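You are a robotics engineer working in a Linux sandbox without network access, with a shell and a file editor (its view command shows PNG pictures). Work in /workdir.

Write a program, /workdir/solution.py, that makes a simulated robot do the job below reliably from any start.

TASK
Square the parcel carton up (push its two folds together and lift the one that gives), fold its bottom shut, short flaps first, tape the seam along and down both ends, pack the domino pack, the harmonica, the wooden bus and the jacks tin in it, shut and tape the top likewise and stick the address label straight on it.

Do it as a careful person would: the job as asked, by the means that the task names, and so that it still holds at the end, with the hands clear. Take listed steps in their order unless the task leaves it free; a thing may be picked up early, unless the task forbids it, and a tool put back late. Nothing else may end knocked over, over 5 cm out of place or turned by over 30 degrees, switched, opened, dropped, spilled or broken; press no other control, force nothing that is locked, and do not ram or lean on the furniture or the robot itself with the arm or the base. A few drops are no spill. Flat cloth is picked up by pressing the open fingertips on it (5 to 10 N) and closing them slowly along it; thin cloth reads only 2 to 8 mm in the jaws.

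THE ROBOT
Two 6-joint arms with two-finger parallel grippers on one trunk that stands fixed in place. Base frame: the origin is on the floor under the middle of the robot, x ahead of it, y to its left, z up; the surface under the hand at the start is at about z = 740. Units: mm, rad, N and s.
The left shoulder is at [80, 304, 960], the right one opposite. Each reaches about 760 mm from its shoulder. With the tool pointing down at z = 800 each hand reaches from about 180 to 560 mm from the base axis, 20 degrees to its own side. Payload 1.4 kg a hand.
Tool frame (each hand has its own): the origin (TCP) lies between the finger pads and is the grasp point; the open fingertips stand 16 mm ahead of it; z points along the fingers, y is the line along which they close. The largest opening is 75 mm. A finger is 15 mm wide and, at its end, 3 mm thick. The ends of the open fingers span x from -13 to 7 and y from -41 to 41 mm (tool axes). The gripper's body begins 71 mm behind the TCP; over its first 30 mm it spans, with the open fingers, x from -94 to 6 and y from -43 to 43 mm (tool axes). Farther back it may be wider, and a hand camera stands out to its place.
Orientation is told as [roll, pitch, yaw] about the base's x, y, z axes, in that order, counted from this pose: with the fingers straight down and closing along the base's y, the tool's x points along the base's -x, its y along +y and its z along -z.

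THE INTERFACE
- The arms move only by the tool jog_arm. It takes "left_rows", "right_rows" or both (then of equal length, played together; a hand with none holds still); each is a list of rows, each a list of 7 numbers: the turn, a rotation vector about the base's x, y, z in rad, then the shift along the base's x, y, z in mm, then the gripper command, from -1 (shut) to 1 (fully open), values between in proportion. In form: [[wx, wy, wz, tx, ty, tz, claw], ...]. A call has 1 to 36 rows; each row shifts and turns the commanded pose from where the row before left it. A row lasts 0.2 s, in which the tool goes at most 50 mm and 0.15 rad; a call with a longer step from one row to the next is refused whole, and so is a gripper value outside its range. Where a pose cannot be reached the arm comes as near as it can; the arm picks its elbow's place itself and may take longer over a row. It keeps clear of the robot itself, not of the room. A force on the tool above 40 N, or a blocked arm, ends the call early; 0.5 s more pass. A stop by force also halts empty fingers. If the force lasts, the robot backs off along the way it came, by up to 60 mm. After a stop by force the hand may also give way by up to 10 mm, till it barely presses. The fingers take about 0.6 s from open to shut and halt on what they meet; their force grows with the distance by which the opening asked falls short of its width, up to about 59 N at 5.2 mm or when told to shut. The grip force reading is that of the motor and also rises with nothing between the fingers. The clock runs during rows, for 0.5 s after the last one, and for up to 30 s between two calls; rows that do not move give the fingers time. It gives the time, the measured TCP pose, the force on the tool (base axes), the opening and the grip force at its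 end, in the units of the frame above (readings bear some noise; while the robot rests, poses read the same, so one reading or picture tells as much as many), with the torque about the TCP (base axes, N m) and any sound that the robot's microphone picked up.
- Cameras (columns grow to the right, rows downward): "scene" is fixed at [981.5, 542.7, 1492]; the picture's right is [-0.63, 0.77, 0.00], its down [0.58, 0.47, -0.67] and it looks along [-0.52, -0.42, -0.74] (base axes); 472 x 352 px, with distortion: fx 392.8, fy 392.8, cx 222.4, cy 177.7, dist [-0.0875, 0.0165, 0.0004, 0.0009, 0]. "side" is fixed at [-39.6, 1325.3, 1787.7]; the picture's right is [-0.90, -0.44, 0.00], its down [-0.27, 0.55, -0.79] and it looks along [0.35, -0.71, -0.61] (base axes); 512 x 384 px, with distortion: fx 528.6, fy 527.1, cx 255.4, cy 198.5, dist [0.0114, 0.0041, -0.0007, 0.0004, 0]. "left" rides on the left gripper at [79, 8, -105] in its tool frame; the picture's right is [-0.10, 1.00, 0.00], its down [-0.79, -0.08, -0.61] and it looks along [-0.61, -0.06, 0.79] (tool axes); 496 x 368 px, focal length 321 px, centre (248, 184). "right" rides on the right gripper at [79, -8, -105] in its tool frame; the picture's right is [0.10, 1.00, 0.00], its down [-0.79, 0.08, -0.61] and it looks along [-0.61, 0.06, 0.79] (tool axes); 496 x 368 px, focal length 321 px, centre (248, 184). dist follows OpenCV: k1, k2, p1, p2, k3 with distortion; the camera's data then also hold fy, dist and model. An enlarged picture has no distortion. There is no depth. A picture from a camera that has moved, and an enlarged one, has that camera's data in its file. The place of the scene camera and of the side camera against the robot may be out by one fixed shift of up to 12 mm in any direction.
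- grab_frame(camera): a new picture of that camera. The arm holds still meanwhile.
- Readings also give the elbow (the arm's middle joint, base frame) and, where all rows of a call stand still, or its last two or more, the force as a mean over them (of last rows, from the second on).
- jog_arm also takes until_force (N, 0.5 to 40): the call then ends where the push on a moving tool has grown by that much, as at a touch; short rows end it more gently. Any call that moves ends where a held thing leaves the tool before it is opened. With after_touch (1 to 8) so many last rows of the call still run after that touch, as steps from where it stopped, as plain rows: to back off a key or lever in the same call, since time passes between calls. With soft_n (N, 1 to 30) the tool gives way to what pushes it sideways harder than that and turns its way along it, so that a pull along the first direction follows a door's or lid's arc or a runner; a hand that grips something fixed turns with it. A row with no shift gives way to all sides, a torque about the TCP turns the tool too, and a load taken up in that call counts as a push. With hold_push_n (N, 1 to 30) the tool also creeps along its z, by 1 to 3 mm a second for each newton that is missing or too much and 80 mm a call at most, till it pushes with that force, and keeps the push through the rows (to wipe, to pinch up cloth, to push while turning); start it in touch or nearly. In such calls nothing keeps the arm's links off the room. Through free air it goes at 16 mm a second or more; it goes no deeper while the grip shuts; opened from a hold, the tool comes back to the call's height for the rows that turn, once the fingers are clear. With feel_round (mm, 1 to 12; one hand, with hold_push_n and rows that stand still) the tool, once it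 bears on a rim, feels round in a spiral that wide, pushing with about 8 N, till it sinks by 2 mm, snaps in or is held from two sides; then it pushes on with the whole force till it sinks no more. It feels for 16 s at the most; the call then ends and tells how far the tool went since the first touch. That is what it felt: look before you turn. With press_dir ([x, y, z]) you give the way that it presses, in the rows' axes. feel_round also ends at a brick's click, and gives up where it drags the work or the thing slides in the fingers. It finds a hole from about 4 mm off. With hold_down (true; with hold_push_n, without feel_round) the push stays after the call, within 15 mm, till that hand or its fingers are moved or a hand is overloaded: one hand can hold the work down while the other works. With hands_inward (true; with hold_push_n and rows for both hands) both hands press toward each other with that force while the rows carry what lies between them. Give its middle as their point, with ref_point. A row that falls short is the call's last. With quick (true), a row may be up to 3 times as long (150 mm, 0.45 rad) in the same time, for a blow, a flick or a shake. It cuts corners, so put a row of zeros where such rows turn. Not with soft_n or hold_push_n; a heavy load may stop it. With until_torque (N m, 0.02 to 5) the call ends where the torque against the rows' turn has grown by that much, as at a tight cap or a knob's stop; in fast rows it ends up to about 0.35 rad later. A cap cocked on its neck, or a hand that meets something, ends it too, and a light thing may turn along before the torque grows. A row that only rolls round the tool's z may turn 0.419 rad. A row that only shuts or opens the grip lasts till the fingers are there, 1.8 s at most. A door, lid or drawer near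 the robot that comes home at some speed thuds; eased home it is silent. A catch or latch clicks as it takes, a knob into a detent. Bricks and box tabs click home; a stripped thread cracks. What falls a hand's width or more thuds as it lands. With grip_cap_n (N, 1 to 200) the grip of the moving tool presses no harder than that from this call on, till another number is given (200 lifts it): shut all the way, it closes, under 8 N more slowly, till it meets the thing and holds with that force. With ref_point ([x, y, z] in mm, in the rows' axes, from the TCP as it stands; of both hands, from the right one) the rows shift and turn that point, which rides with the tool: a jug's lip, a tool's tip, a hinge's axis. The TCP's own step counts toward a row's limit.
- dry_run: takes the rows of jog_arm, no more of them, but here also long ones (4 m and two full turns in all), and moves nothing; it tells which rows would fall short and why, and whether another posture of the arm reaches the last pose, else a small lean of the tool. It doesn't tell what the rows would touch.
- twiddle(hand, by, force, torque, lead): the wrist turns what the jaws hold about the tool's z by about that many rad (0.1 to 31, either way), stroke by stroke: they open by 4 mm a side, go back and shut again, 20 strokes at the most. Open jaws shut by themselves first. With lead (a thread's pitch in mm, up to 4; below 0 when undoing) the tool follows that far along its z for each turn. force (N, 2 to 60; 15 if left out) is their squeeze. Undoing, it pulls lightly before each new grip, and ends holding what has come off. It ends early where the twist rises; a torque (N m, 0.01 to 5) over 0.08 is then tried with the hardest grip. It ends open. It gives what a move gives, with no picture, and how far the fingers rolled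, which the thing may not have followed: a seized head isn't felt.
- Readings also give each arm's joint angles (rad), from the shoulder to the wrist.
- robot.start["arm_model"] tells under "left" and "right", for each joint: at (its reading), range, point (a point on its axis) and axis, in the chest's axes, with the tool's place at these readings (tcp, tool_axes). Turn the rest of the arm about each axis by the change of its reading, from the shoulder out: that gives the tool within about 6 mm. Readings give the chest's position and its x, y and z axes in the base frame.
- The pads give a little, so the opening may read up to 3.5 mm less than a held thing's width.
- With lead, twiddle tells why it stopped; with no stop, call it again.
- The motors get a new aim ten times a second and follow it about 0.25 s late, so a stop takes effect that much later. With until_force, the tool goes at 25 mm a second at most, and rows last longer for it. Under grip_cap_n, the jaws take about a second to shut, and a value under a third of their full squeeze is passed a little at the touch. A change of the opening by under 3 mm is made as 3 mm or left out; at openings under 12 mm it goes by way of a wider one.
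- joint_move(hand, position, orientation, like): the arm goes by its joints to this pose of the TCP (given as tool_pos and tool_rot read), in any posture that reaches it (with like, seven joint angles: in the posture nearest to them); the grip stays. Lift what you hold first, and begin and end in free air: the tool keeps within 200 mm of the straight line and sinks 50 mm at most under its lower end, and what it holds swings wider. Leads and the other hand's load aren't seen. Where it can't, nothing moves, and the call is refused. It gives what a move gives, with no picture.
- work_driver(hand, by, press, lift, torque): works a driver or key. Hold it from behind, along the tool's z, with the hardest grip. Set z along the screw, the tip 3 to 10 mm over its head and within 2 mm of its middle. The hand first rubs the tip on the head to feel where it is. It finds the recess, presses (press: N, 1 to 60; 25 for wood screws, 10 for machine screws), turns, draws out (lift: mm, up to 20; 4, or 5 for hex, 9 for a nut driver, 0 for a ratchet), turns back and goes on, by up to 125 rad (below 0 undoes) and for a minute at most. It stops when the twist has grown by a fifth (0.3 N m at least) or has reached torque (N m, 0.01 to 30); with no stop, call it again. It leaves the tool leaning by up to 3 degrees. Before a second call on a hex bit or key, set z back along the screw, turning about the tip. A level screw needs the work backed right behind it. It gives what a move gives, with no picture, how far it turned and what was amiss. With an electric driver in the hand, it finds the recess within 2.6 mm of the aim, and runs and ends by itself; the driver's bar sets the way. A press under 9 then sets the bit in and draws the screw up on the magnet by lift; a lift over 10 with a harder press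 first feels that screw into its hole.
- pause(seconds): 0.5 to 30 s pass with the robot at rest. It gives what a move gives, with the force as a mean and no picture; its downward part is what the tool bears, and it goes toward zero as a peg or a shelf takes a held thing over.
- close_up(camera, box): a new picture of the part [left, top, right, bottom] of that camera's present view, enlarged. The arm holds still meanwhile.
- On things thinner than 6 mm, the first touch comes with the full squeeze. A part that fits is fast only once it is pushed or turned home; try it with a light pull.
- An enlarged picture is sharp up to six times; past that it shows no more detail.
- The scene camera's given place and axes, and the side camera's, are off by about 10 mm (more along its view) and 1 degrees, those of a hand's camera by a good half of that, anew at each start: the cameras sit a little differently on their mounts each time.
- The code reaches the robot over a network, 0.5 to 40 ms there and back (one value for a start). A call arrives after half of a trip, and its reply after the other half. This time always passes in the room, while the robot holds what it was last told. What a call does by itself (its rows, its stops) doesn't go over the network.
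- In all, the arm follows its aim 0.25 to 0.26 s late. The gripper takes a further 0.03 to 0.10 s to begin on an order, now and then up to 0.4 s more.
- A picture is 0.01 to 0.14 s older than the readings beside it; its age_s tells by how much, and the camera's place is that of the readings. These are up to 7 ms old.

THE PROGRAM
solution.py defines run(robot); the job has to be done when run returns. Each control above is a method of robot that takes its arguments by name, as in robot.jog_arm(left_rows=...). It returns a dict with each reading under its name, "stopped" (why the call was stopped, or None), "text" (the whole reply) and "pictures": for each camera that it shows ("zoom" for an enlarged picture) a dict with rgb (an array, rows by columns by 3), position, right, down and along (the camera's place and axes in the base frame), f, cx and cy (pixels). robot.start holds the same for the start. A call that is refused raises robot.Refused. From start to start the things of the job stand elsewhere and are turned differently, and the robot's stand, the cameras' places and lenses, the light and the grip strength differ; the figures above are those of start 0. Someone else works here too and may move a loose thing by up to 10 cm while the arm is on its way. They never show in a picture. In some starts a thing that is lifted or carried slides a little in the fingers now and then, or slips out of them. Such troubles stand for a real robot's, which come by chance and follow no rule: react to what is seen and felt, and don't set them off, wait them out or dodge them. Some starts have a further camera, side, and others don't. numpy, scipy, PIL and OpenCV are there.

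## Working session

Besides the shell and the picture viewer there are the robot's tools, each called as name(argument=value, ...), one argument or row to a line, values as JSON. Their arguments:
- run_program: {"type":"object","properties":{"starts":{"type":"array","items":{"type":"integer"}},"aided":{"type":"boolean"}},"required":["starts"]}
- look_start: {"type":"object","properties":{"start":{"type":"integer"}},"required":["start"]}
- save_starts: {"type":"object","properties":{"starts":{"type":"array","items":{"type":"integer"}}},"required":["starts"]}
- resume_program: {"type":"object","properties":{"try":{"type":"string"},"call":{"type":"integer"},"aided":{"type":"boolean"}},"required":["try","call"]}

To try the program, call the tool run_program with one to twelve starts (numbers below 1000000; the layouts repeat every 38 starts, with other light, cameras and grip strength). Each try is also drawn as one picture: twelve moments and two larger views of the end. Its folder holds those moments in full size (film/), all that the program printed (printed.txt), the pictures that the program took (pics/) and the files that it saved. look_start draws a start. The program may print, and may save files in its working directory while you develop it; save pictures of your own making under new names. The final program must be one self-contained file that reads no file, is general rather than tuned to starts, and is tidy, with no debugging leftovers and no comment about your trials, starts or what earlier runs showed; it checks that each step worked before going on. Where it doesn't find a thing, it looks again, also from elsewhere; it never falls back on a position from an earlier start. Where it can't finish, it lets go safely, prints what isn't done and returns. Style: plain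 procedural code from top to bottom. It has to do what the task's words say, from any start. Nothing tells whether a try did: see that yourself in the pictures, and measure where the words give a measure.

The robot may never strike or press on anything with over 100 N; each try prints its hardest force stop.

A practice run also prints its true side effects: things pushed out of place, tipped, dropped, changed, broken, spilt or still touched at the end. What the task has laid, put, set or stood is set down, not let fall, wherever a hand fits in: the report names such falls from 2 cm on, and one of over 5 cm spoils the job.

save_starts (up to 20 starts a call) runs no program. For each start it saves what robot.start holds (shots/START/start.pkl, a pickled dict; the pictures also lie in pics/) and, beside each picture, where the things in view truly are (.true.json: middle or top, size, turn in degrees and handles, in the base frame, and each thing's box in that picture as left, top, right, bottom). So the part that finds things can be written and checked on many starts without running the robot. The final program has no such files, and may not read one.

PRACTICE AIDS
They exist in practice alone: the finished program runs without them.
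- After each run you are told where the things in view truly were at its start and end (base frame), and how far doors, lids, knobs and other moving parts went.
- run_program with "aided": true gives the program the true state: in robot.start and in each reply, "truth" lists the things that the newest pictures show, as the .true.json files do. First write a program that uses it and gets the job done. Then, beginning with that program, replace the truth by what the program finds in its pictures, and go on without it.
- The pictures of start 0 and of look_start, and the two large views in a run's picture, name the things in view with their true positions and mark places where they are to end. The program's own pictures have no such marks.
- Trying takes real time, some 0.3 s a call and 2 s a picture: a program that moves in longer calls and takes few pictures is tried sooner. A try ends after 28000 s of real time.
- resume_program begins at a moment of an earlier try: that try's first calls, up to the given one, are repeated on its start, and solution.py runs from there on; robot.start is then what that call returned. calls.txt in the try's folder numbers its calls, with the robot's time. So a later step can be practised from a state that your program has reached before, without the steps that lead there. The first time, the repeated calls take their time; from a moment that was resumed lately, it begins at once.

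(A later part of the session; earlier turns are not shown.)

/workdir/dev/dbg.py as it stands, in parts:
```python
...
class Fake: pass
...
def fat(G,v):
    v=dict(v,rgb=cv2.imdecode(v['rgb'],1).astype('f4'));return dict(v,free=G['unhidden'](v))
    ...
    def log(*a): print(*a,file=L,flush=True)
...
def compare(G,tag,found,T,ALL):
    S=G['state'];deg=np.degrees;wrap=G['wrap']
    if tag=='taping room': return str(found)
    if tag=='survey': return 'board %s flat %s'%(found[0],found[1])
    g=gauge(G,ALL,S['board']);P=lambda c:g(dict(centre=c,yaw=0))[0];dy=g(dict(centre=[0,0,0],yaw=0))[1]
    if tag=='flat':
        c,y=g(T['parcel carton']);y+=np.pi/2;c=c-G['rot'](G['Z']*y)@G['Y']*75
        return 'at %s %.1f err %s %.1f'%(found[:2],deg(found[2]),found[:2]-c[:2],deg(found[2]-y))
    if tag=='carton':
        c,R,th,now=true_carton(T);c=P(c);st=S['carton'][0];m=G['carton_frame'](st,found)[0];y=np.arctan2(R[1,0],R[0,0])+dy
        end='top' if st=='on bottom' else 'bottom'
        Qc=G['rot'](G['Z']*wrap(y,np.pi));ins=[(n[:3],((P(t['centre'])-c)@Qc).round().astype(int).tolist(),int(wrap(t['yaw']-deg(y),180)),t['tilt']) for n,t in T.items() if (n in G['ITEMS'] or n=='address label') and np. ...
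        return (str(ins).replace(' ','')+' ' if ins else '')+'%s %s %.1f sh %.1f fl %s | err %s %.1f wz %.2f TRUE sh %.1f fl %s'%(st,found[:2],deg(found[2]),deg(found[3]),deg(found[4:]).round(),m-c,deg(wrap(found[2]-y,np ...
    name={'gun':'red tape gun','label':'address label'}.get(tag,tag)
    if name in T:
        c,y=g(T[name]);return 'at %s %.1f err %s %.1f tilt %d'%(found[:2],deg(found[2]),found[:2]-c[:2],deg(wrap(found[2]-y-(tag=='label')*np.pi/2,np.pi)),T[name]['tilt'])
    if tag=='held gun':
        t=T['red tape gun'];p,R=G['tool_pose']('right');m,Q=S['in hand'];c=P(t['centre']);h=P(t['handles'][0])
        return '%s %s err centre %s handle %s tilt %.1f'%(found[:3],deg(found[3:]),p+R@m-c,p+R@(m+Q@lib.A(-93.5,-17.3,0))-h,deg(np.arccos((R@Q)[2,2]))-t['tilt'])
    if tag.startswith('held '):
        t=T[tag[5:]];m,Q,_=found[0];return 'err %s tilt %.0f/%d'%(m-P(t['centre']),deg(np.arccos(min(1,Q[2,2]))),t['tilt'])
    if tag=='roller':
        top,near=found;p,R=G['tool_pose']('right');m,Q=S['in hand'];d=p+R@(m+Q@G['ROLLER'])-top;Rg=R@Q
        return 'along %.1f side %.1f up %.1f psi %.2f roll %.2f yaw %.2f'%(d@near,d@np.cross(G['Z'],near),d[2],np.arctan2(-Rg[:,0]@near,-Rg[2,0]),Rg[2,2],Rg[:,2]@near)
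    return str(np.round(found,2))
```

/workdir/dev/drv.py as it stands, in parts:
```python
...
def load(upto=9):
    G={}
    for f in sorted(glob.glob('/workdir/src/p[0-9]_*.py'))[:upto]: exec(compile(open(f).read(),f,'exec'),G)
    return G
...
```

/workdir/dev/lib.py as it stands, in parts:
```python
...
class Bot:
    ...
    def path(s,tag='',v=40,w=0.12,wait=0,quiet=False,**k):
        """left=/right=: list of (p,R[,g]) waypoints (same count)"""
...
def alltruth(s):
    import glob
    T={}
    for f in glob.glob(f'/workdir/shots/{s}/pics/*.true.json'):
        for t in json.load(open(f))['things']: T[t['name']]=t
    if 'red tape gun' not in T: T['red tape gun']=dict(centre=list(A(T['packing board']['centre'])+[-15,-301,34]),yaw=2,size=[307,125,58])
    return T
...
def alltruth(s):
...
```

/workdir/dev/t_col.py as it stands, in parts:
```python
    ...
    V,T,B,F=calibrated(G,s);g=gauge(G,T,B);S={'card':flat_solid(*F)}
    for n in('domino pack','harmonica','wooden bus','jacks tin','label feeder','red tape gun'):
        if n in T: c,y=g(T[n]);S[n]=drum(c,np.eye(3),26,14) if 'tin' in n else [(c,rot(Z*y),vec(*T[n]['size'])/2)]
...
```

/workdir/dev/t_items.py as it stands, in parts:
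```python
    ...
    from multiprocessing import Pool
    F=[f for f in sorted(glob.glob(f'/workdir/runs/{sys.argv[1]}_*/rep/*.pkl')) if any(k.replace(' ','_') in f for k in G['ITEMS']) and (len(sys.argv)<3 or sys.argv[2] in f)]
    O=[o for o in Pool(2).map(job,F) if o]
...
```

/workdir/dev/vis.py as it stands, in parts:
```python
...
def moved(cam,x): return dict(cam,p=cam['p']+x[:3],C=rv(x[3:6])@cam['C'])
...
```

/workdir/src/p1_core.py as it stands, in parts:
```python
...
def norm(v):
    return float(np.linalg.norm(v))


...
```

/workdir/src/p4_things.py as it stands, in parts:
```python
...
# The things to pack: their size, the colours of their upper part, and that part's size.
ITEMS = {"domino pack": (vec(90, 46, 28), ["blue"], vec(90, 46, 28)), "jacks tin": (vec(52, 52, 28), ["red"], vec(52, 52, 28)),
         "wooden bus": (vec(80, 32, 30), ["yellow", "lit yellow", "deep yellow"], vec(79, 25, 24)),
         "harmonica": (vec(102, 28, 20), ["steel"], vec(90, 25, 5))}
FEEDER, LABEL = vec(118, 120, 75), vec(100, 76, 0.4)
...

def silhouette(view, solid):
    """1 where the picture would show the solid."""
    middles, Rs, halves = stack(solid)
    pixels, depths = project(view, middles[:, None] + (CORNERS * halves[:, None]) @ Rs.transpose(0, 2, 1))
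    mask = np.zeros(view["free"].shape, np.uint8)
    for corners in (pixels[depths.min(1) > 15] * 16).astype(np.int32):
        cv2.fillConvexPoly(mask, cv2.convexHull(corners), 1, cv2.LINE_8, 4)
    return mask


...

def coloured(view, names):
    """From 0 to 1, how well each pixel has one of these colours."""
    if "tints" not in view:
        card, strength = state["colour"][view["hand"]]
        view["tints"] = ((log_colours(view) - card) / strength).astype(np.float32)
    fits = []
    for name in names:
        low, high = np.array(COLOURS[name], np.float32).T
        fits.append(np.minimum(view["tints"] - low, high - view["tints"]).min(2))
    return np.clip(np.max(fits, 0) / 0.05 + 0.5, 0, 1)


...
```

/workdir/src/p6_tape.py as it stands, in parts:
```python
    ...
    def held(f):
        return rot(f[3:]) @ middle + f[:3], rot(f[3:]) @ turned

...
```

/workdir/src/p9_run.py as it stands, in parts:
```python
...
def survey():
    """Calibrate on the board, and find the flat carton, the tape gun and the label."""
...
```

```bash
cd /workdir; sed -n '/stick the label/,$p' runs/090_start8/log.txt | cut -c1-170 | head -36; ls runs/090_start0/pics | tail -12
```

```text
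=== [376] stick the label on  t=1093 real=1239 cpu=65
  [377] l l [488. 226. 957.] F[ 1. -0.  1.] w75.0 
[378] label q0.97 at [526.9 242. ] -1.4 err [3.5 1.8] -0.1 tilt 0
  [379] l l [539. 286. 907.] F[ 2. -0. -0.] w30.2 
  [380] l l [465. 295. 825.] F[-1.  0.  0.] w30.2 
  [381] l l [469. 282. 826.] F[-1.  0.  0.] w30.2 
  [382] l l [470. 283. 825.] F[-0.  1. -1.] w30.2 
  [383] l l [492. 257. 824.] F[-1.  0.  2.] w30.2 
  [384] l l [494. 256. 829.] F[1. 1. 3.] w0.0 
  [385] l l [494. 256. 826.] F[0. 0. 0.] w30.0 
  [386] l l [466. 293. 820.] F[ 2.  1. -2.] w30.0 
  [387] l l [496. 283. 950.] F[-1. -1. -0.] w75.0 
[388] label q0.97 at [525.6 236.5] -1.4 err [ 2.2 -3.7] -0.1 tilt 0
  [389] l l [461. 287. 823.] F[-1. -0.  2.] w30.0 
  [390] l l [468. 278. 826.] F[-1.  0.  1.] w30.0 
  [391] l l [469. 278. 825.] F[0. 1. 0.] w30.0 
  [392] l l [490. 251. 826.] F[-1. -2.  1.] w30.0 
  [393] l l [493. 251. 832.] F[1. 1. 3.] w0.2 
  [394] l l [492. 251. 827.] F[-1. -0.  0.] w30.2 
  [395] l l [464. 287. 822.] F[ 2. -0. -2.] w30.2 
  [396] l l [485. 249. 954.] F[-1.  0. -1.] w74.5 
[397] label q0.97 at [524.9 234.9] -4.1 err [ 2.6 -4.3] 0.1 tilt 0
  [398] l l [463. 290. 825.] F[1. 1. 1.] w30.0 
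  [399] l l [468. 277. 826.] F[-2. -0. -0.] w30.0 
  [400] l l [471. 280. 825.] F[0. 1. 1.] w30.0 
  [401] l l [489. 252. 826.] F[-2. -1.  1.] w30.0 
  [402] l l [491. 251. 832.] F[0. 1. 2.] w0.2 
  [403] l l [491. 251. 828.] F[-2. -0.  0.] w30.2 
  [404] l l [463. 288. 823.] F[ 1.  1. -2.] w30.2 
Traceback (most recent call last):
  File "/workdir/dev/dbg.py", line 54, in main
    try: step()
         ~~~~^^
  File "/workdir/src/p9_run.py", line 126, in label
    take_label()
    ~~~~~~~~~~^^
477_left.json
477_left.png
478_right.json
478_right.png
480_left.json
480_left.png
481_right.json
481_right.png
483_left.json
483_left.png
484_right.json
484_right.png
```

```bash
cd /workdir; cat tools/mont.py | head -30; python3 - <<'E'
import sys;sys.path.insert(0,'tools')
import cv2,numpy as np
a=[cv2.imread(f'runs/090_start0/pics/{n}.png') for n in('477_left','478_right')]
cv2.imwrite('v/a.png',np.hstack(a))
E
ls runs/090_start8/pics | tail -8; ls runs/090_start8/film
```

```text
import sys,cv2,numpy as np
def mont(files,out,cols=4,scale=1.0,labels=None):
    ims=[]
    for i,f in enumerate(files):
        im=cv2.imread(f) if isinstance(f,str) else f.copy()
        if im is None: im=np.zeros((100,100,3),np.uint8)
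        if scale!=1: im=cv2.resize(im,None,fx=scale,fy=scale,interpolation=cv2.INTER_AREA if scale<1 else cv2.INTER_CUBIC)
        lab=labels[i] if labels else (f[-28:] if isinstance(f,str) else '')
        cv2.putText(im,lab,(3,12),0,0.4,(0,0,0),3);cv2.putText(im,lab,(3,12),0,0.4,(0,255,255),1)
        ims.append(im)
    h=max(i.shape[0] for i in ims);w=max(i.shape[1] for i in ims)
    rows=(len(ims)+cols-1)//cols
    M=np.zeros((rows*h,cols*w,3),np.uint8)
    for k,im in enumerate(ims):
        M[k//cols*h:k//cols*h+im.shape[0],k%cols*w:k%cols*w+im.shape[1]]=im
    cv2.imwrite(out,M)
if __name__=='__main__':
    mont(sys.argv[4:],sys.argv[1],int(sys.argv[2]),float(sys.argv[3]))
427_right.json
427_right.png
429_left.json
429_left.png
440_left.json
440_left.png
449_left.json
449_left.png
00_0s.png
01_38s.png
02_72s.png
03_120s.png
04_190s.png
05_286s.png
06_360s.png
07_514s.png
08_711s.png
09_939s.png
10_1051s.png
11_1166s.png
```

View /workdir/v/a.png

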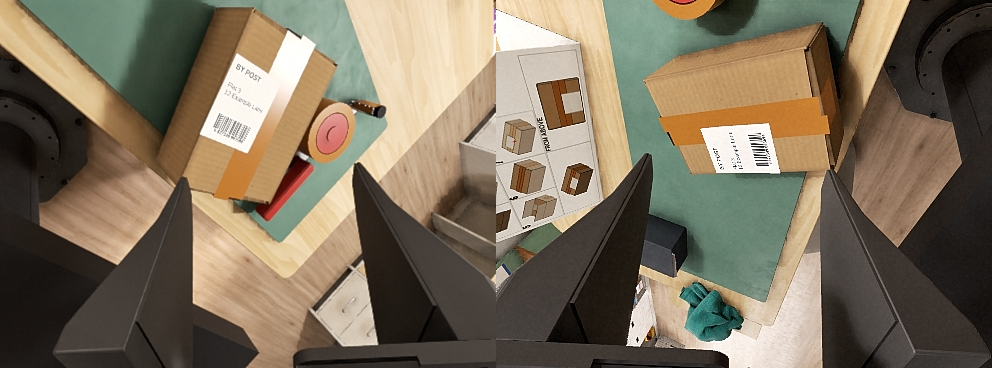

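```bash
cd /workdir; sed -n '/pack the jacks/,$p' runs/090_start12/log.txt | cut -c1-190 | grep -v '^ *File\|^    \|\^' | head -40; echo; for s in 14 34; do sed -n '/tape the bottom/,$p' runs/090_start$s/log.txt | cut -c1-200 | grep -v '\^\|^    ' | head -40; done
```

```text
=== [252] pack the jacks tin  t=704 real=817 cpu=42
  [253] r r [ 332. -388. 1046.] F[-2.  0. -2.] w74.6 
  [254] l l [376. 281. 891.] F[-1.  0. -0.] w75.0 
  [255] l l [378. 343. 860.] F[ 2. -0.  0.] w75.0 
[256] jacks tin q0.85 at [412.1 369.3] 156.1 err [3.8 0.8] -45.8 tilt 0
  [257] l l [396. 365. 803.] F[-0. -0.  1.] w75.0 
  [258] l l [396. 366. 803.] F[-1. -2. -0.] w75.0 
  [259] l l [410. 368. 772.] F[-2.  0.  2.] w75.0 
  [260] l l [419. 367. 778.] F[-1. -1.  5.] w0.0 
  [261] l l [413. 368. 774.] F[ 0.  0. -1.] w75.0 
  [262] l l [384. 363. 826.] F[2. 0. 0.] w75.0 
  [263] l l [381. 339. 860.] F[ 0.  1. -2.] w75.0 
[264] jacks tin q0.71 at [438.8 382.3] 119.0 err [ 4.4 -1.1] 87.2 tilt 0
  [265] l l [363. 380. 836.] F[-2.  0.  0.] w75.0 
[266] jacks tin q0.51 at [438.1 385.2] 178.0 err [3.7 1.8] -33.8 tilt 0
  [267] l l [417. 380. 800.] F[-3.  0.  2.] w75.0 
  [268] l l [419. 380. 801.] F[-2.  0.  2.] w75.0 
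  [269] l l [425. 388. 778.] F[ 2. -0. -0.] w75.0 stopped in row 3 (left hand): the force on the tool passed its limit at 49 N (the readings are from after the stop); the commanded pose is n
 "/workdir/dev/dbg.py", line 54, in main
RuntimeError: a move was cut short (stopped in row 3 (left hand): the force on the tool passed its limit at 49 N (the readings are from after the stop); the commanded pose is now the measure


=== [141] tape the bottom  t=397 real=428 cpu=30
  [142] r r [ 340. -384. 1045.] F[1. 0. 1.] w74.8 
  [143] l l [ 351.  -70. 1008.] F[-2.  2. -1.] w75.0 
  [144] l l [ 351.  -70. 1008.] F[-0.  1. -1.] w75.0 
  [145] l l [359. -79. 933.] F[-2.  0.  6.] w75.0 
  [146] l l [354. -71. 916.] F[-0. -1. 17.] w75.0 
  [147] r r [ 290. -265.  928.] F[ 2. -1.  1.] w74.8 
[148] gun q0.82 at [ 328.8 -250.8] 1.7 err [3.7 0.9] 0.6 tilt 0
Traceback (most recent call last):
  File "/workdir/dev/dbg.py", line 54, in main
  File "/workdir/src/p9_run.py", line 99, in tape
  File "/workdir/src/p6_tape.py", line 126, in tape_seam
  File "/workdir/src/p6_tape.py", line 38, in take_gun
  File "/workdir/src/p1_core.py", line 444, in travel
  File "/workdir/src/p1_core.py", line 417, in travel_joints
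RuntimeError: there is no free way for the right hand

=== [127] tape the bottom  t=376 real=408 cpu=28
  [128] r r [ 338. -390. 1048.] F[-0.  0. -0.] w74.7 
  [129] l l [ 347.  -98. 1012.] F[-2.  2. -2.] w74.7 
  [130] l l [ 345. -113. 1009.] F[ 0. -1.  1.] w74.7 
  [131] l l [ 353. -123.  933.] F[-1. -0.  7.] w74.7 
  [132] l l [ 348. -116.  917.] F[-1.  0. 19.] w75.1 
  [133] r r [ 458. -360.  922.] F[-3. -0. -2.] w74.7 
[134] gun q0.83 at [ 499.4 -375.5] 2.6 err [ 1.5 -1.7] 0.5 tilt 0
  [135] r r [ 468. -394.  824.] F[-0.  1. -2.] w54.8 
  [136] r r [ 464. -396.  824.] F[ 2. -0. -1.] w54.8 
  [137] r r [ 464. -394.  764.] F[-2.  1.  1.] w54.8 
  [138] r r [ 464. -394.  765.] F[ 1. -0.  0.] w21.8 
  [139] r r [ 451. -394.  832.] F[ 0.  0. -7.] w21.8 
  [140] r r [ 506. -155. 1059.] F[-5.  1. -6.] w21.8 
  [141] r r [ 468.  -67. 1109.] F[ 0. -0. -3.] w21.8 
[142] held gun q0.97 [-2.4  0.5  0.5] [-0.9 -2.  -0.3] err centre [ 9.2 -6.   0.3] handle [ 7.2 -1.  -1. ] tilt -2.0
  [143] r r [ 506.  -48. 1058.] F[ 2. -1. -5.] w21.8 
[144] held gun q0.96 [-0.4  0.4 -0.3] [-0.8  0.4  0.2] err centre [ 8.9 -3.9 -1. ] handle [ 6.2 -0.7 -2. ] tilt -1.2
  [145] r r [ 505.  -48. 1057.] F[ 1.  0. -1.] w21.8 
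  [146] r r [ 504.  -48. 1057.] F[-3.  1. -6.] w21.8 
  [147] r r [ 492.  -51. 1056.] F[13.  2.  1.] w22.6 
[147] roller q0.00 along -125.8 side -2.1 up -42.0 psi 0.38 roll -0.01 yaw 0.01
  [148] r r [ 481.  -57. 1089.] F[ 7.  0. -3.] w22.6  heard: rip
[148] roller q0.00 along -123.9 side 4.2 up -6.0 psi 0.44 roll 0.02 yaw -0.00
  [149] r r [ 401.  -78. 1088.] F[2. 1. 6.] w22.6  heard: rip, rip
[149] roller q0.00 along -71.0 side -0.4 up 3.3 psi 0.61 roll 0.00 yaw -0.01
  [150] l l [ 348. -114.  943.] F[ 1. -1. -1.] w74.7 
  [151] l l [417. -38. 924.] F[-1.  1.  2.] w0.0  heard: rip
  [152] l l [413. -33. 914.] F[-3.  2. 20.] w0.0  heard: rip
  [153] r r [ 198. -135. 1068.] F[1. 2. 3.] w22.2  heard: rip, rip, rip, rip
  [154] r r [ 185. -141. 1052.] F[-1.  2. -4.] w21.8 
[154] roller q0.00 along 139.3 side 8.2 up -24.0 psi 0.71 roll 0.02 yaw 0.03
  [155] r r [ 174. -147. 1012.] F[ 0.  0. -3.] w21.8 
[155] roller q0.00 along 122.4 side 12.0 up -42.9 psi 0.89 roll 0.07 yaw -0.01
  [156] r r [ 214. -134. 1039.] F[-2. -1. -6.] w21.8  heard: snap
[156] roller q0.00 along 115.8 side 9.3 up -40.1 psi 0.66 roll 0.04 yaw -0.01
  [157] r r [ 162. -143. 1112.] F[ 1. -0. -4.] w21.8 
[157] roller q0.00 along 156.7 side -0.9 up 39.2 psi 0.74 roll 0.01 yaw -0.01
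  [158] l l [414. -36. 964.] F[-1.  0. -1.] w0.0 
  [159] l l [ 345.  383. 1049.] F[2. 1. 2.] w0.0 
```

```bash
cd /workdir; tail -14 runs/090_start34/log.txt | cut -c1-330 | grep -v '\^'; tail -3 runs/090_start34/calls.txt | cut -c1-400; ls runs/090_start34/; timeout 60 python3 dev/t_item.py 090_12:256:jacks 090_12:266:jacks
```

```text
    travel({"right": raised(pose, 50)}, speed=30)
  File "/workdir/src/p1_core.py", line 444, in travel
    travel_joints(joints, **options)
  File "/workdir/src/p1_core.py", line 430, in travel_joints
    play({hand: [(*arm_at(hand, q)[:2], state["opening"][hand]) for q in route]
          for hand, route in group.items()}, speed, speed / 320, wait=1)
  File "/workdir/src/p1_core.py", line 342, in play
    raise RuntimeError(f"a move was cut short ({reply['stopped'] or 'out of reach'})")
RuntimeError: a move was cut short (out of reach)

158 470.2 s jog_arm
159 476.8 s jog_arm
160 477.6 s jog_arm
calls.txt
ck
film
film.png
log.txt
pics
printed.txt
rep
solution.py
090_12:256:jacks (array([412.2, 369.5,   0.7]), 0.8549884118910908) 0.8549884118910908
090_12:266:jacks (array([438.2, 385.2,   3.1]), 0.5092720593562675) 0.5092720593562675
```

View /workdir/v/a.png

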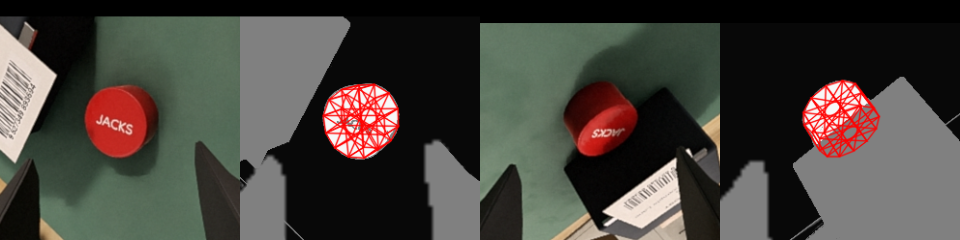

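```bash
cd /workdir; export OMP_NUM_THREADS=1; python3 - <<'E'
import cv2,glob,numpy as np
f=sorted(glob.glob('runs/090_start12/film/*'))[-1];im=cv2.imread(f);print(im.shape)
F=cv2.imread('runs/090_start12/film.png');print(F.shape)
h,w=F.shape[:2];cv2.imwrite('v/a.png',cv2.resize(F[int(h*.6):],None,fx=1000/w,fy=1000/w,interpolation=cv2.INTER_AREA))
import sys;sys.path.insert(0,'/workdir/dev')
from dbg import *
G=load();S=G['state']
for n in(256,266):
    R=pickle.load(open(f'runs/090_start12/rep/{n}_jacks_tin.pkl','rb'));S.update(R['state']);S['reading']={'left_grip_width':75,'right_grip_width':75}
    fg=S['items']['jacks tin'];w=G['best_way']('jacks tin',fg);g=G['item_grasp']('jacks tin',fg,*w)
    print(np.round(w,2),fg,G['room_at_item']('jacks tin',g,G['obstacles'](['jacks tin'])),S['label'],G['motor_joints']('left',g))
E
grep -n "tin" runs/089_start34/log.txt | cut -c1-150 | tail -8
```

```text
(400, 640, 3)
(1000, 1280, 3)
[ 1.6 -0.5 -0.2] [408.9 371.4   0.8] 10.547101338812265 [493.1 382.2  -0. ] (array([-0.3,  0.3,  2.6, -0.3,  1.5,  1.9]), np.float64(0.11811812594636617))
[5.1 0.5 0.5] [438.8 382.3   0.8] -2.3514827942191916 [493.1 382.2  -0. ] (array([-0.1,  0.4,  2.4, -0.3,  1.7, -0.7]), np.float64(0.6545872993262387))
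19:[32] jacks tin q0.78 at [475.8 204.5] 135.7 err [ 5.  -2.5] 35.5 tilt 0
251:=== [262] pack the jacks tin  t=718 real=805 cpu=47
254:[265] jacks tin q0.81 at [474.9 207.4] 172.2 err [3.1 0.4] 72.1 tilt 0
262:[273] jacks tin q0.64 at [519.9 210.5] 168.3 err [4.2 0.5] 71.2 tilt 0
264:[275] jacks tin q0.53 at [518.9 208.6] 180.9 err [ 3.2 -1.5] 83.7 tilt 0
277:[288] jacks tin q0.90 at [378.9 198.3] 147.0 err [ 2.1 -0.4] -21.2 tilt 0
284:[295] held jacks tin q0.88 err [ 3.4 -2.7 -0.6] tilt 12/13
```

View /workdir/v/a.png

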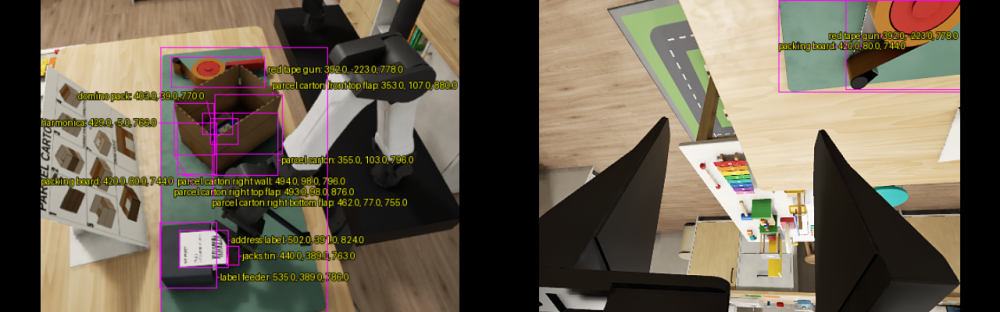

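```bash
cd /workdir; export OMP_NUM_THREADS=1; grep -n "\[160\]" runs/090_start34/log.txt | cut -c1-400; sed -n '255,261p' runs/089_start34/log.txt | cut -c1-120; python3 - <<'E'
import sys;sys.path.insert(0,'/workdir/dev')
from dbg import *
G=load();S=G['state']
R=pickle.load(open('runs/090_start14/rep/148_gun.pkl','rb'));S.update(R['state']);S['reading']={'left_grip_width':75,'right_grip_width':55}
print(S['errors']['right'][6:9])
g,ih=G['gun_grasp'](*R['found']);print('tilt',np.arccos(-g[1][2,2]))
for up in(0,30,65,100,140):
    q=G['motor_joints']('right',G['raised'](g,up))[0];b=G['arm_balls']('right',q,G['hand_balls']('right',55));p,Rr=G['arm_at']('right',q)[:2]
    H=G['HAND_HULL'];print(up,G['distances'](p+H[:,:3]@Rr.T,G['TRUNK'])-H[:,3],(G['distances'](b[14:,:3],G['TRUNK'])-b[14:,3]).min().round(),G['balls_gap'](b[17:],b[:8])-20)
E
```

```text
149:  [160] r r [ 161. -143. 1113.] F[-0. -0. -5.] w21.8  right hand out of reach, approached as far as the arm can: row 1 (row 1: joint 4 at its end (1 is at the shoulder); short by 10.0 mm and 0.07 rad)
  [266] l l [465. 209. 802.] F[-2.  1.  1.] w75.1 
  [267] l l [465. 208. 801.] F[0. 0. 0.] w75.1 
  [268] l l [474. 207. 771.] F[-2.  0.  0.] w75.1 
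  [269] l l [476. 207. 771.] F[-0.  0.  1.] w0.0 
  [270] l l [475. 207. 771.] F[ 1. -0.  0.] w75.1 
  [271] l l [460. 206. 825.] F[ 1. -0. -1.] w75.1 
  [272] l l [448. 217. 864.] F[ 1. -1. -1.] w75.1 
[8.9 0.3 3.4]
tilt 0.34999999999999976
0 [ 53.  110.4] -14.0 21.84233011198556
30 [ 55.9 106.3] 12.0 7.7216996403213045
65 [ 66.9 106. ] 47.0 -2.5718238641833295
100 [ 84.6 106. ] 82.0 -12.624603730017483
140 [110.5 113.1] 122.0 -4.5303382309265885
```

```bash
cd /workdir; grep -h "out of reach," runs/08[89]*/log.txt runs/090*/log.txt | cut -c1-260 | head; grep -rhoE "(out of reach|would meet)[^\"]{0,330}" runs/0[3-8]*/printed.txt | sed -E 's/[0-9.]+/N/g' | cut -c1-330 | sort | uniq -c | sort -rn | head -6
```

```text
  [154] r r [ 168. -124. 1110.] F[-1.  0. -6.] w21.8  right hand out of reach, approached as far as the arm can: row 17 (row 17: joint 4 at its end (1 is at the shoulder); short by 10.0 mm and 0.0 rad)
  [155] r r [ 163. -138. 1067.] F[ 0. -1. -5.] w21.8  right hand out of reach, approached as far as the arm can: row 5 (row 5: joint 4 at its end (1 is at the shoulder); short by 4.0 mm and 0.017 rad)
  [44] lr l [536.  38. 757.] F[-1.  2.  8.] w0.0 r [ 499. -202.  759.] F[-3.  1. 14.] w0.0  left hand out of reach, approached as far as the arm can: row 3 (row 3: the arm can't take that pose from this posture; short by 9.0 mm and 0.0 rad)
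  [160] r r [ 161. -143. 1113.] F[-0. -0. -5.] w21.8  right hand out of reach, approached as far as the arm can: row 1 (row 1: joint 4 at its end (1 is at the shoulder); short by 10.0 mm and 0.07 rad)
      3 out of reach, approached as far as the arm can: row N (row N: the arm would meet the other arm; short by N mm and N
      3 out of reach, approached as far as the arm can: row N (row N: joint N at its end (N is at the shoulder); short by N m
      3 out of reach, approached as far as the arm can: row N (row N: joint N at its end (N is at the shoulder); short by N 
      2 would meet the other arm; short by N mm and N rad)
      2 out of reach, approached as far as the arm can: row N (row N: joint N at its end (N is at the shoulder); short by N
      1 out of reach, approached as far as the arm can: row N (row N: the arm would meet the robot's body; short by N mm and
```

```bash
cd /workdir; export OMP_NUM_THREADS=1; cat > tools/moved.py <<'E'
"""things whose true place at their first report differs from the layout's: python tools/moved.py RUNGLOB"""
import sys;sys.path.insert(0,'/workdir/dev')
import glob,pickle,numpy as np,lib
for d in sorted(glob.glob(f'/workdir/runs/{sys.argv[1]}_start*')):
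    s=int(d.split('start')[1]);T0=lib.alltruth(s%38) if s<38 else {};last=dict(T0);o=[];held=set()
    for f in sorted(glob.glob(d+'/rep/*.pkl')):
        R=pickle.load(open(f,'rb'))
        if R['tag'].startswith('held '): held.add(R['tag'][5:])
        for n,t in R['all'].items():
            if n in('domino pack','harmonica','wooden bus','jacks tin','red tape gun','address label','label feeder') and n.replace('red tape ','') not in held or n=='parcel carton' and int(f.split('/')[-1][:3])<36:
                if n in last and np.linalg.norm(np.subtract(t['centre'],last[n]['centre']))>12: o.append(f"{n[:8]}@{f.split('/')[-1][:3]}{np.subtract(t['centre'],last[n]['centre']).astype(int)}")
                last[n]=t
    if o: print(d[14:],*o)
E
timeout 200 python3 tools/moved.py '0[89][089]'; python3 - <<'E'
import pickle,glob,numpy as np
for f in sorted(glob.glob('/workdir/runs/084_*/survey.pkl')):
    last={};o=[]
    for i,(h,pic,pose,aim,T) in enumerate(pickle.load(open(f,'rb'))):
        for t in (T.values() if isinstance(T,dict) else T or []):
            n=t['name']
            if n in last and np.linalg.norm(np.subtract(t['centre'],last[n]))>5:o.append((i,n))
            last[n]=t['centre']
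    if o: print(f,o)
E
```

```text
089_start34 harmonic@054[-8 17  0] wooden b@226[-167  193    0] jacks ti@273[44  3  0] jacks ti@288[-139  -11    0]
090_start0 harmonic@052[118 208   2] wooden b@233[-247  156    0] address @423[-150 -409   20]
090_start12 harmonic@193[ 49 -59   0] jacks ti@264[26 15  0]
090_start8 harmonic@053[ 76 185   0] wooden b@227[-188   57    0]Traceback (most recent call last):
  File "<stdin>", line 8, in <module>
KeyError: 'centre'
```

```bash
cd /workdir; export OMP_NUM_THREADS=1; sed -n '/pack the harmonica/,+14p' runs/090_start12/log.txt | cut -c1-120; python3 - <<'E'
import pickle,glob,numpy as np
for run in('090_start12','089_start34','089_start12'):
    o=[]
    for f in sorted(glob.glob(f'/workdir/runs/{run}/rep/*.pkl')):
        R=pickle.load(open(f,'rb'))
        if 'harmonica' in R['T']:
            c=R['T']['harmonica'];x=(int(c['centre'][0]),int(c['centre'][1]),int(c['yaw']))
            if not o or o[-1][2]!=x: o.append([f.split('/')[-1][:3],'',x])
            o[-1][1]=f.split('/')[-1][:3]
    print(run,o[:4])
E
grep "===" runs/089_start34/log.txt | head -5
```

```text
=== [182] pack the harmonica  t=544 real=659 cpu=34
  [183] r r [ 332. -388. 1044.] F[ 2. -1.  1.] w74.9 
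  [184] l l [271. 322. 853.] F[-1. -1.  0.] w51.0 
[185] harmonica q0.88 at [288.9 333.6] 36.7 err [3.6 1.8] -0.1 tilt 0
  [186] l l [296. 338. 790.] F[0. 1. 0.] w51.0 
  [187] l l [296. 339. 790.] F[ 0. -1.  1.] w51.0 
  [188] l l [295. 338. 755.] F[-1. -0.  1.] w51.0 
  [189] l l [296. 339. 754.] F[-1.  0.  0.] w0.3 
  [190] l l [295. 339. 754.] F[-0. -0. -0.] w51.5 
  [191] l l [295. 338. 813.] F[ 1. -0. -0.] w51.5 
  [192] l l [276. 325. 850.] F[1. 2. 0.] w51.5 
[193] harmonica q0.89 at [336.4 272.5] 37.8 err [ 2.3 -0.2] 1.0 tilt 0
  [194] l l [322. 262. 850.] F[-2.  0. -1.] w51.5 
[195] harmonica q0.87 at [333.5 270.6] 37.5 err [-0.6 -2.1] 0.7 tilt 0
  [196] l l [338. 275. 790.] F[-1. -0.  1.] w51.5 
090_start12 [['031', '185', (291, 337, -143)], ['193', '195', (340, 278, -143)], ['202', '202', (391, 54, -148)], ['211', '266', (429, -5, -147)]]
089_start34 [['030', '040', (385, 179, -77)], ['054', '191', (377, 196, -115)], ['199', '199', (387, 13, 15)], ['208', '304', (403, -42, 16)]]
089_start12 [['031', '144', (291, 337, -143)]]
=== [0] look the table over  t=0 real=0 cpu=0
=== [30] clear the board  t=60 real=63 cpu=8
=== [51] lay the flat carton ready  t=117 real=117 cpu=13
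=== [54] raise the fold  t=123 real=123 cpu=14
=== [71] stand the carton up  t=172 real=189 cpu=16
```

```bash
cd /workdir; export OMP_NUM_THREADS=1; cat > dev/t_strip.py <<'E'
import sys;sys.path.insert(0,'/workdir/dev')
from dbg import *
G=load();S=G['state'];Z=G['Z']
for d in sorted(glob.glob(f'/workdir/runs/{sys.argv[1]}_start*')):
    L=open(d+'/log.txt').read().split('=== ')
    for part in L:
        if '] tape the' not in part.split('\n')[0]: continue
        import re;m=re.findall(r'\[(\d+)\] carton q',part)
        if not m: continue
        R=pickle.load(open(f'{d}/rep/{int(m[-1]):03d}_carton.pkl','rb'));S.update(R['state']);f=R['found'];top=G['carton_frame'](S['carton'][0],f)[0]+Z*47;Q=G['rot'](Z*f[2]);o=''
        for v in R['views']:
            v=fat(G,v);G['coloured'](v,['card']);t=v['tints']
            for side in(0,52):
                k=(G['silhouette'](v,[(top+Q@G['vec'](0,side,0),Q,G['vec'](100,12,.1))])>0)&(v['free']>.9)
                o+=' %s'%np.percentile(t[k][:,1],[10,50,90]).round(2).tolist()
            o+=' |'
        print(d[14:].replace('start',''),o.replace('0.','.').replace(', ',' '))
E
timeout 200 python3 dev/t_strip.py '0[89][089]'; grep -h "carton q" runs/090_start{0,8}/log.txt | sed -E 's/\[\(.*\)\] //' | cut -c1-150 | head -44
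```

```text
[70] carton q0.95 lying [510.2 145.7] 90.5 sh 83.3 fl [ 2.  2. -0. -2.] | err [ 1.2  3.5 -0. ] 0.6 wz 0.00 TRUE sh 83.1 fl [0, 2, -1, 0]
[81] carton q0.80 on flaps [419.5   2.9] 75.5 sh 79.2 fl [-2.  1. -6.  2.] | err [ 3.2 -0.   0.2] 0.3 wz -1.00 TRUE sh 79.7 fl [0, 1, -4, 0]
[92] carton q0.80 on flaps [418.9   4.5] 89.5 sh 90.9 fl [-1. -2. -6.  3.] | err [ 3.1 -0.5  0.2] 0.1 wz -1.00 TRUE sh 91.2 fl [1, 0, -4, 0]
[100] carton q0.83 on flaps [417.1   4.9] 89.7 sh 88.8 fl [83. 89. -7.  2.] | err [2.3 1.7 0.2] 0.4 wz -1.00 TRUE sh 90.0 fl [93, 94, -4, 0]
[111] carton q0.78 on flaps [407.6 -48. ] 19.2 sh 89.5 fl [82. 86. -7.  3.] | err [3.  1.9 0.2] 0.5 wz -1.00 TRUE sh 89.1 fl [92, 94, -3, 0]
[121] carton q0.75 on flaps [401.8 -43.8] 21.3 sh 90.9 fl [82. 86. 50.  5.] | err [-2.8  0.4  0.1] 0.0 wz -1.00 TRUE sh 87.6 fl [92, 94, 52, 0]
[131] carton q0.77 on flaps [399.1 -42.7] 20.0 sh 93.2 fl [81. 85. 49. 50.] | err [-5.   1.5  0.2] -0.6 wz -1.00 TRUE sh 87.4 fl [92, 94, 52, 52]
[175] carton q0.67 on flaps [405.3 -39.1] 19.4 sh 88.4 fl [82. 86. 92. 86.] | err [1.4 2.8 0.1] -1.0 wz -1.00 TRUE sh 87.4 fl [92, 93, 90, 90]
[188] carton q0.85 on bottom [392.1  -1.2] 17.1 sh 96.4 fl [-4. 12. -2.  1.] | err [-5.7  0.3 -0.2] -0.0 wz 1.00 TRUE sh 87.4 fl [1, 0, 2, 2]
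[207] carton q0.84 on bottom [397.8  -0.1] 17.0 sh 92.8 fl [-2.  6. -0.  2.] | err [ 0.1  1.4 -0.1] -0.1 wz 1.00 TRUE sh 87.4 fl [1, 0, 2, 2]
[249] carton q0.83 on bottom [398.1  -0.1] 17.0 sh 92.8 fl [-2.  4. -1.  1.] | err [ 0.3  1.3 -0.1] -0.2 wz 1.00 TRUE sh 87.4 fl [1, 0, 2, 2]
[269] carton q0.79 on bottom [397.6  -0.6] 16.8 sh 93.0 fl [-2.  3. -1.  1.] | err [-0.1  0.9 -0.1] -0.3 wz 1.00 TRUE sh 87.4 fl [1, 0, 2, 2]
[290] carton q0.79 on bottom [397.5  -0.3] 17.2 sh 92.9 fl [-1.  3. -1.  1.] | err [-0.2  1.1 -0.1] 0.0 wz 1.00 TRUE sh 87.4 fl [1, 0, 2, 2]
[300] carton q0.71 on bottom [429.9  11.8] 87.9 sh 91.8 fl [-2.  3. -0.  3.] | err [ 1.1  1.6 -0.1] 0.2 wz 1.00 TRUE sh 87.4 fl [1, 0, 1, 1]
[308] carton q0.81 on bottom [428.3  13.4] 87.2 sh 91.5 fl [90. 87. -2.  2.] | err [ 1.   1.9 -0. ] 0.3 wz 1.00 TRUE sh 87.4 fl [94, 93, 0, 0]
[318] carton q0.77 on bottom [427.8 -59.2] 23.3 sh 93.3 fl [90. 87. -3.  1.] | err [ 0.7  1.3 -0.2] 0.1 wz 1.00 TRUE sh 87.4 fl [94, 93, 1, 0]
[329] carton q0.74 on bottom [424.  -62.1] 24.0 sh 96.2 fl [90. 87. 49.  4.] | err [-4.6 -1.  -0.2] 0.1 wz 1.00 TRUE sh 87.4 fl [94, 93, 52, 0]
[343] carton q0.74 on bottom [421.8 -61.2] 25.3 sh 96.4 fl [90. 87. 50. 49.] | err [-4.2 -0.  -0.2] 0.3 wz 1.00 TRUE sh 87.4 fl [94, 93, 52, 52]
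[386] carton q0.66 on bottom [426.7 -58.4] 24.5 sh 93.8 fl [91. 87. 91. 90.] | err [-0.2  2.7 -0.1] -0.6 wz 1.00 TRUE sh 87.4 fl [94, 93, 90, 90]
[423] carton q0.38 on bottom [428.6 -61.8] 24.4 sh 93.5 fl [91. 87. 91. 91.] | err [ 0.1 -0.2 -0.2] 0.1 wz 1.00 TRUE sh 87.4 fl [94, 93, 90, 90]
[426] carton q0.35 on bottom [426.7 -62.4] 24.1 sh 95.4 fl [91. 87. 91. 91.] | err [-1.8 -0.8 -0.2] -0.2 wz 1.00 TRUE sh 87.4 fl [94, 93, 90, 90]
[429] carton q0.36 on bottom [427.2 -61.7] 24.0 sh 95.2 fl [91. 88. 92. 90.] | err [-1.3 -0.2 -0.1] -0.3 wz 1.00 TRUE sh 87.4 fl [94, 93, 90, 90]
[70] carton q0.92 lying [457.2  -0.3] 88.5 sh 80.1 fl [-0.  0. -0. -3.] | err [ 2.9  1.4 -0.1] 0.8 wz -0.00 TRUE sh 80.4 fl [0, 2, 0, 0]
[81] carton q0.81 on flaps [424.7 -28. ] 75.4 sh 77.8 fl [-0.  0. -1.  0.] | err [4.5 0.4 0.2] 0.4 wz -1.00 TRUE sh 78.0 fl [0, 1, -3, 0]
[92] carton q0.80 on flaps [419.5 -25.1] 88.7 sh 92.5 fl [-0. -1. -4.  1.] | err [2.2 1.  0.2] -0.0 wz -1.00 TRUE sh 92.1 fl [1, 0, -3, 0]
[100] carton q0.84 on flaps [420.1 -23.4] 89.5 sh 92.7 fl [87. 87. -4.  0.] | err [2.8 0.9 0.2] 0.2 wz -1.00 TRUE sh 91.8 fl [94, 92, -3, 0]
[110] carton q0.79 on flaps [406.  -69.2] 16.2 sh 91.0 fl [87. 88. -5. -0.] | err [2.5 1.1 0.2] 1.4 wz -1.00 TRUE sh 91.2 fl [94, 92, -3, 0]
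[120] carton q0.70 on flaps [402.2 -65.1] 16.4 sh 92.2 fl [87. 88. 54.  5.] | err [-0.2  1.4  0.1] 0.8 wz -1.00 TRUE sh 90.2 fl [94, 92, 52, 0]
[130] carton q0.72 on flaps [402.9 -62.9] 16.4 sh 89.7 fl [87. 88. 55. 50.] | err [-0.4  2.1  0.1] 0.4 wz -1.00 TRUE sh 87.4 fl [94, 92, 52, 52]
[173] carton q0.68 on flaps [399.4 -62.9] 19.9 sh 87.4 fl [87. 88. 82. 91.] | err [ 1.3 -0.   0.1] 1.0 wz -1.00 TRUE sh 87.6 fl [94, 92, 90, 90]
[186] carton q0.84 on bottom [369.9 -13.3] 18.6 sh 96.1 fl [-5. 10. -3. -1.] | err [-6.8 -1.  -0.2] 0.8 wz 1.00 TRUE sh 87.6 fl [1, 0, 0, -11]
[206] carton q0.83 on bottom [369.5 -13.5] 19.5 sh 99.2 fl [-7.  9. -4. -3.] | err [-7.2 -1.2 -0.2] 1.7 wz 1.00 TRUE sh 87.6 fl [1, 0, 0, -11]
[243] carton q0.80 on bottom [375.1 -11.1] 18.6 sh 93.3 fl [-4.  6. -3. -2.] | err [-1.6  1.2 -0.2] 0.8 wz 1.00 TRUE sh 87.6 fl [1, 0, 0, -11]
[263] carton q0.74 on bottom [370.7 -13. ] 19.2 sh 98.7 fl [-6.  7. -4. -2.] | err [-5.7 -0.8 -0.2] 1.2 wz 1.00 TRUE sh 87.6 fl [1, 0, 0, -11]
[282] carton q0.75 on bottom [370.1 -13.3] 19.2 sh 99.3 fl [-7.  7. -4. -2.] | err [-6.3 -1.1 -0.2] 1.2 wz 1.00 TRUE sh 87.6 fl [1, 0, 0, -11]
[292] carton q0.68 on bottom [424.9 -18. ] 88.2 sh 93.4 fl [-3.  4. -1. -3.] | err [ 1.2  0.4 -0.1] -0.2 wz 1.00 TRUE sh 87.6 fl [1, 0, 0, -11]
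[300] carton q0.76 on bottom [423.8 -17.7] 87.8 sh 94.0 fl [87. 94. -2. -4.] | err [ 0.1  0.9 -0.1] -0.7 wz 1.00 TRUE sh 87.6 fl [91, 94, 0, -11]
[310] carton q0.71 on bottom [451.  -84.5] 19.5 sh 92.9 fl [85. 95. -1.  0.] | err [ 1.   1.5 -0.2] 0.7 wz 1.00 TRUE sh 87.6 fl [91, 94, 1, -11]
[323] carton q0.59 on bottom [450.9 -85.7] 20.2 sh 93.1 fl [87. 94. 91. 23.] | err [ 0.4  1.3 -0.2] 1.0 wz 1.00 TRUE sh 87.6 fl [91, 94, 52, -11]
[333] carton q0.64 on bottom [451.3 -85.6] 20.2 sh 93.5 fl [87. 94. 97. 52.] | err [ 1.2  0.8 -0.2] 0.4 wz 1.00 TRUE sh 87.6 fl [91, 94, 52, 52]
[376] carton q0.63 on bottom [452.1 -85.7] 20.7 sh 92.0 fl [87. 95. 92. 93.] | err [ 0.4  0.9 -0.2] 0.6 wz 1.00 TRUE sh 87.6 fl [91, 94, 90, 90]Traceback (most recent call last):
  File "/workdir/dev/t_strip.py", line 5, in <module>
    L=open(d+'/log.txt').read().split('=== ')
      ~~~~^^^^^^^^^^^^^^
FileNotFoundError: [Errno 2] No such file or directory: '/workdir/runs/080_start30/log.txt'
```

```bash
cd /workdir; export OMP_NUM_THREADS=1; timeout 100 python3 dev/t_strip.py '08[89]'; timeout 100 python3 dev/t_strip.py '090'; cat dev/t_sig.py; timeout 60 python3 dev/t_sig.py 090_8:323 090_8:186
```

```text
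088_21  [-.43 .09 .4] [-.02 .0 .02] | [-.61 -.58 -.55] [-.0 .01 .02] |
088_30  [-.4 .14 .42] [-.02 .0 .02] | [-.66 -.64 -.61] [-.01 .0 .01] |
088_33  [-.41 -.01 .39] [.0 .01 .02] | [-.58 -.56 -.54] [.0 .01 .02] |
089_34  [-.39 .16 .35] [-.0 .01 .01] | [-.6 -.5 -.41] [-.01 .0 .01] |
090_0  [-.43 .08 .38] [.0 .01 .02] | [-.61 -.55 -.49] [-.01 .0 .02] |
090_0  [-.41 .13 .38] [.0 .01 .02] | [-.6 -.55 -.5] [-.01 .0 .02] |
090_12  [-.33 .21 .38] [.0 .01 .02] | [-.63 -.58 -.54] [-.01 .01 .02] |
090_8  [-.41 .25 .47] [-.0 .01 .02] | [-.71 -.6 -.49] [-.0 .01 .03] |
090_8  [-.33 .38 .47] [-.0 .01 .02] | [-.73 -.63 -.52] [-.01 .01 .03] |
import sys;sys.path.insert(0,'/workdir/dev');sys.path.insert(0,'/workdir/tools')
from dbg import *;from mont import mont
G=load();ims=[]
for a in sys.argv[1:]:
    r,s,n=a.replace(':','_').split('_')
    R=pickle.load(open(f'/workdir/runs/{r}_start{s}/rep/{int(n):03d}_carton.pkl','rb'));G['state'].update(R['state'])
    V=[fat(G,v) for v in R['views']][:2];sg=G['card_signals'](V)
    sol=G['carton_solid'](R['state']['carton'][0],R['found'])
    for v,s in zip(V,sg):
        im=np.dstack([s*120+128]*3).astype('f4');ims+=[overlay(G,v,[]),overlay(G,dict(v,rgb=im),[sol],(0,0,255))]
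mont(ims,'/workdir/v/a.png',4,.5,['']*len(ims))
```

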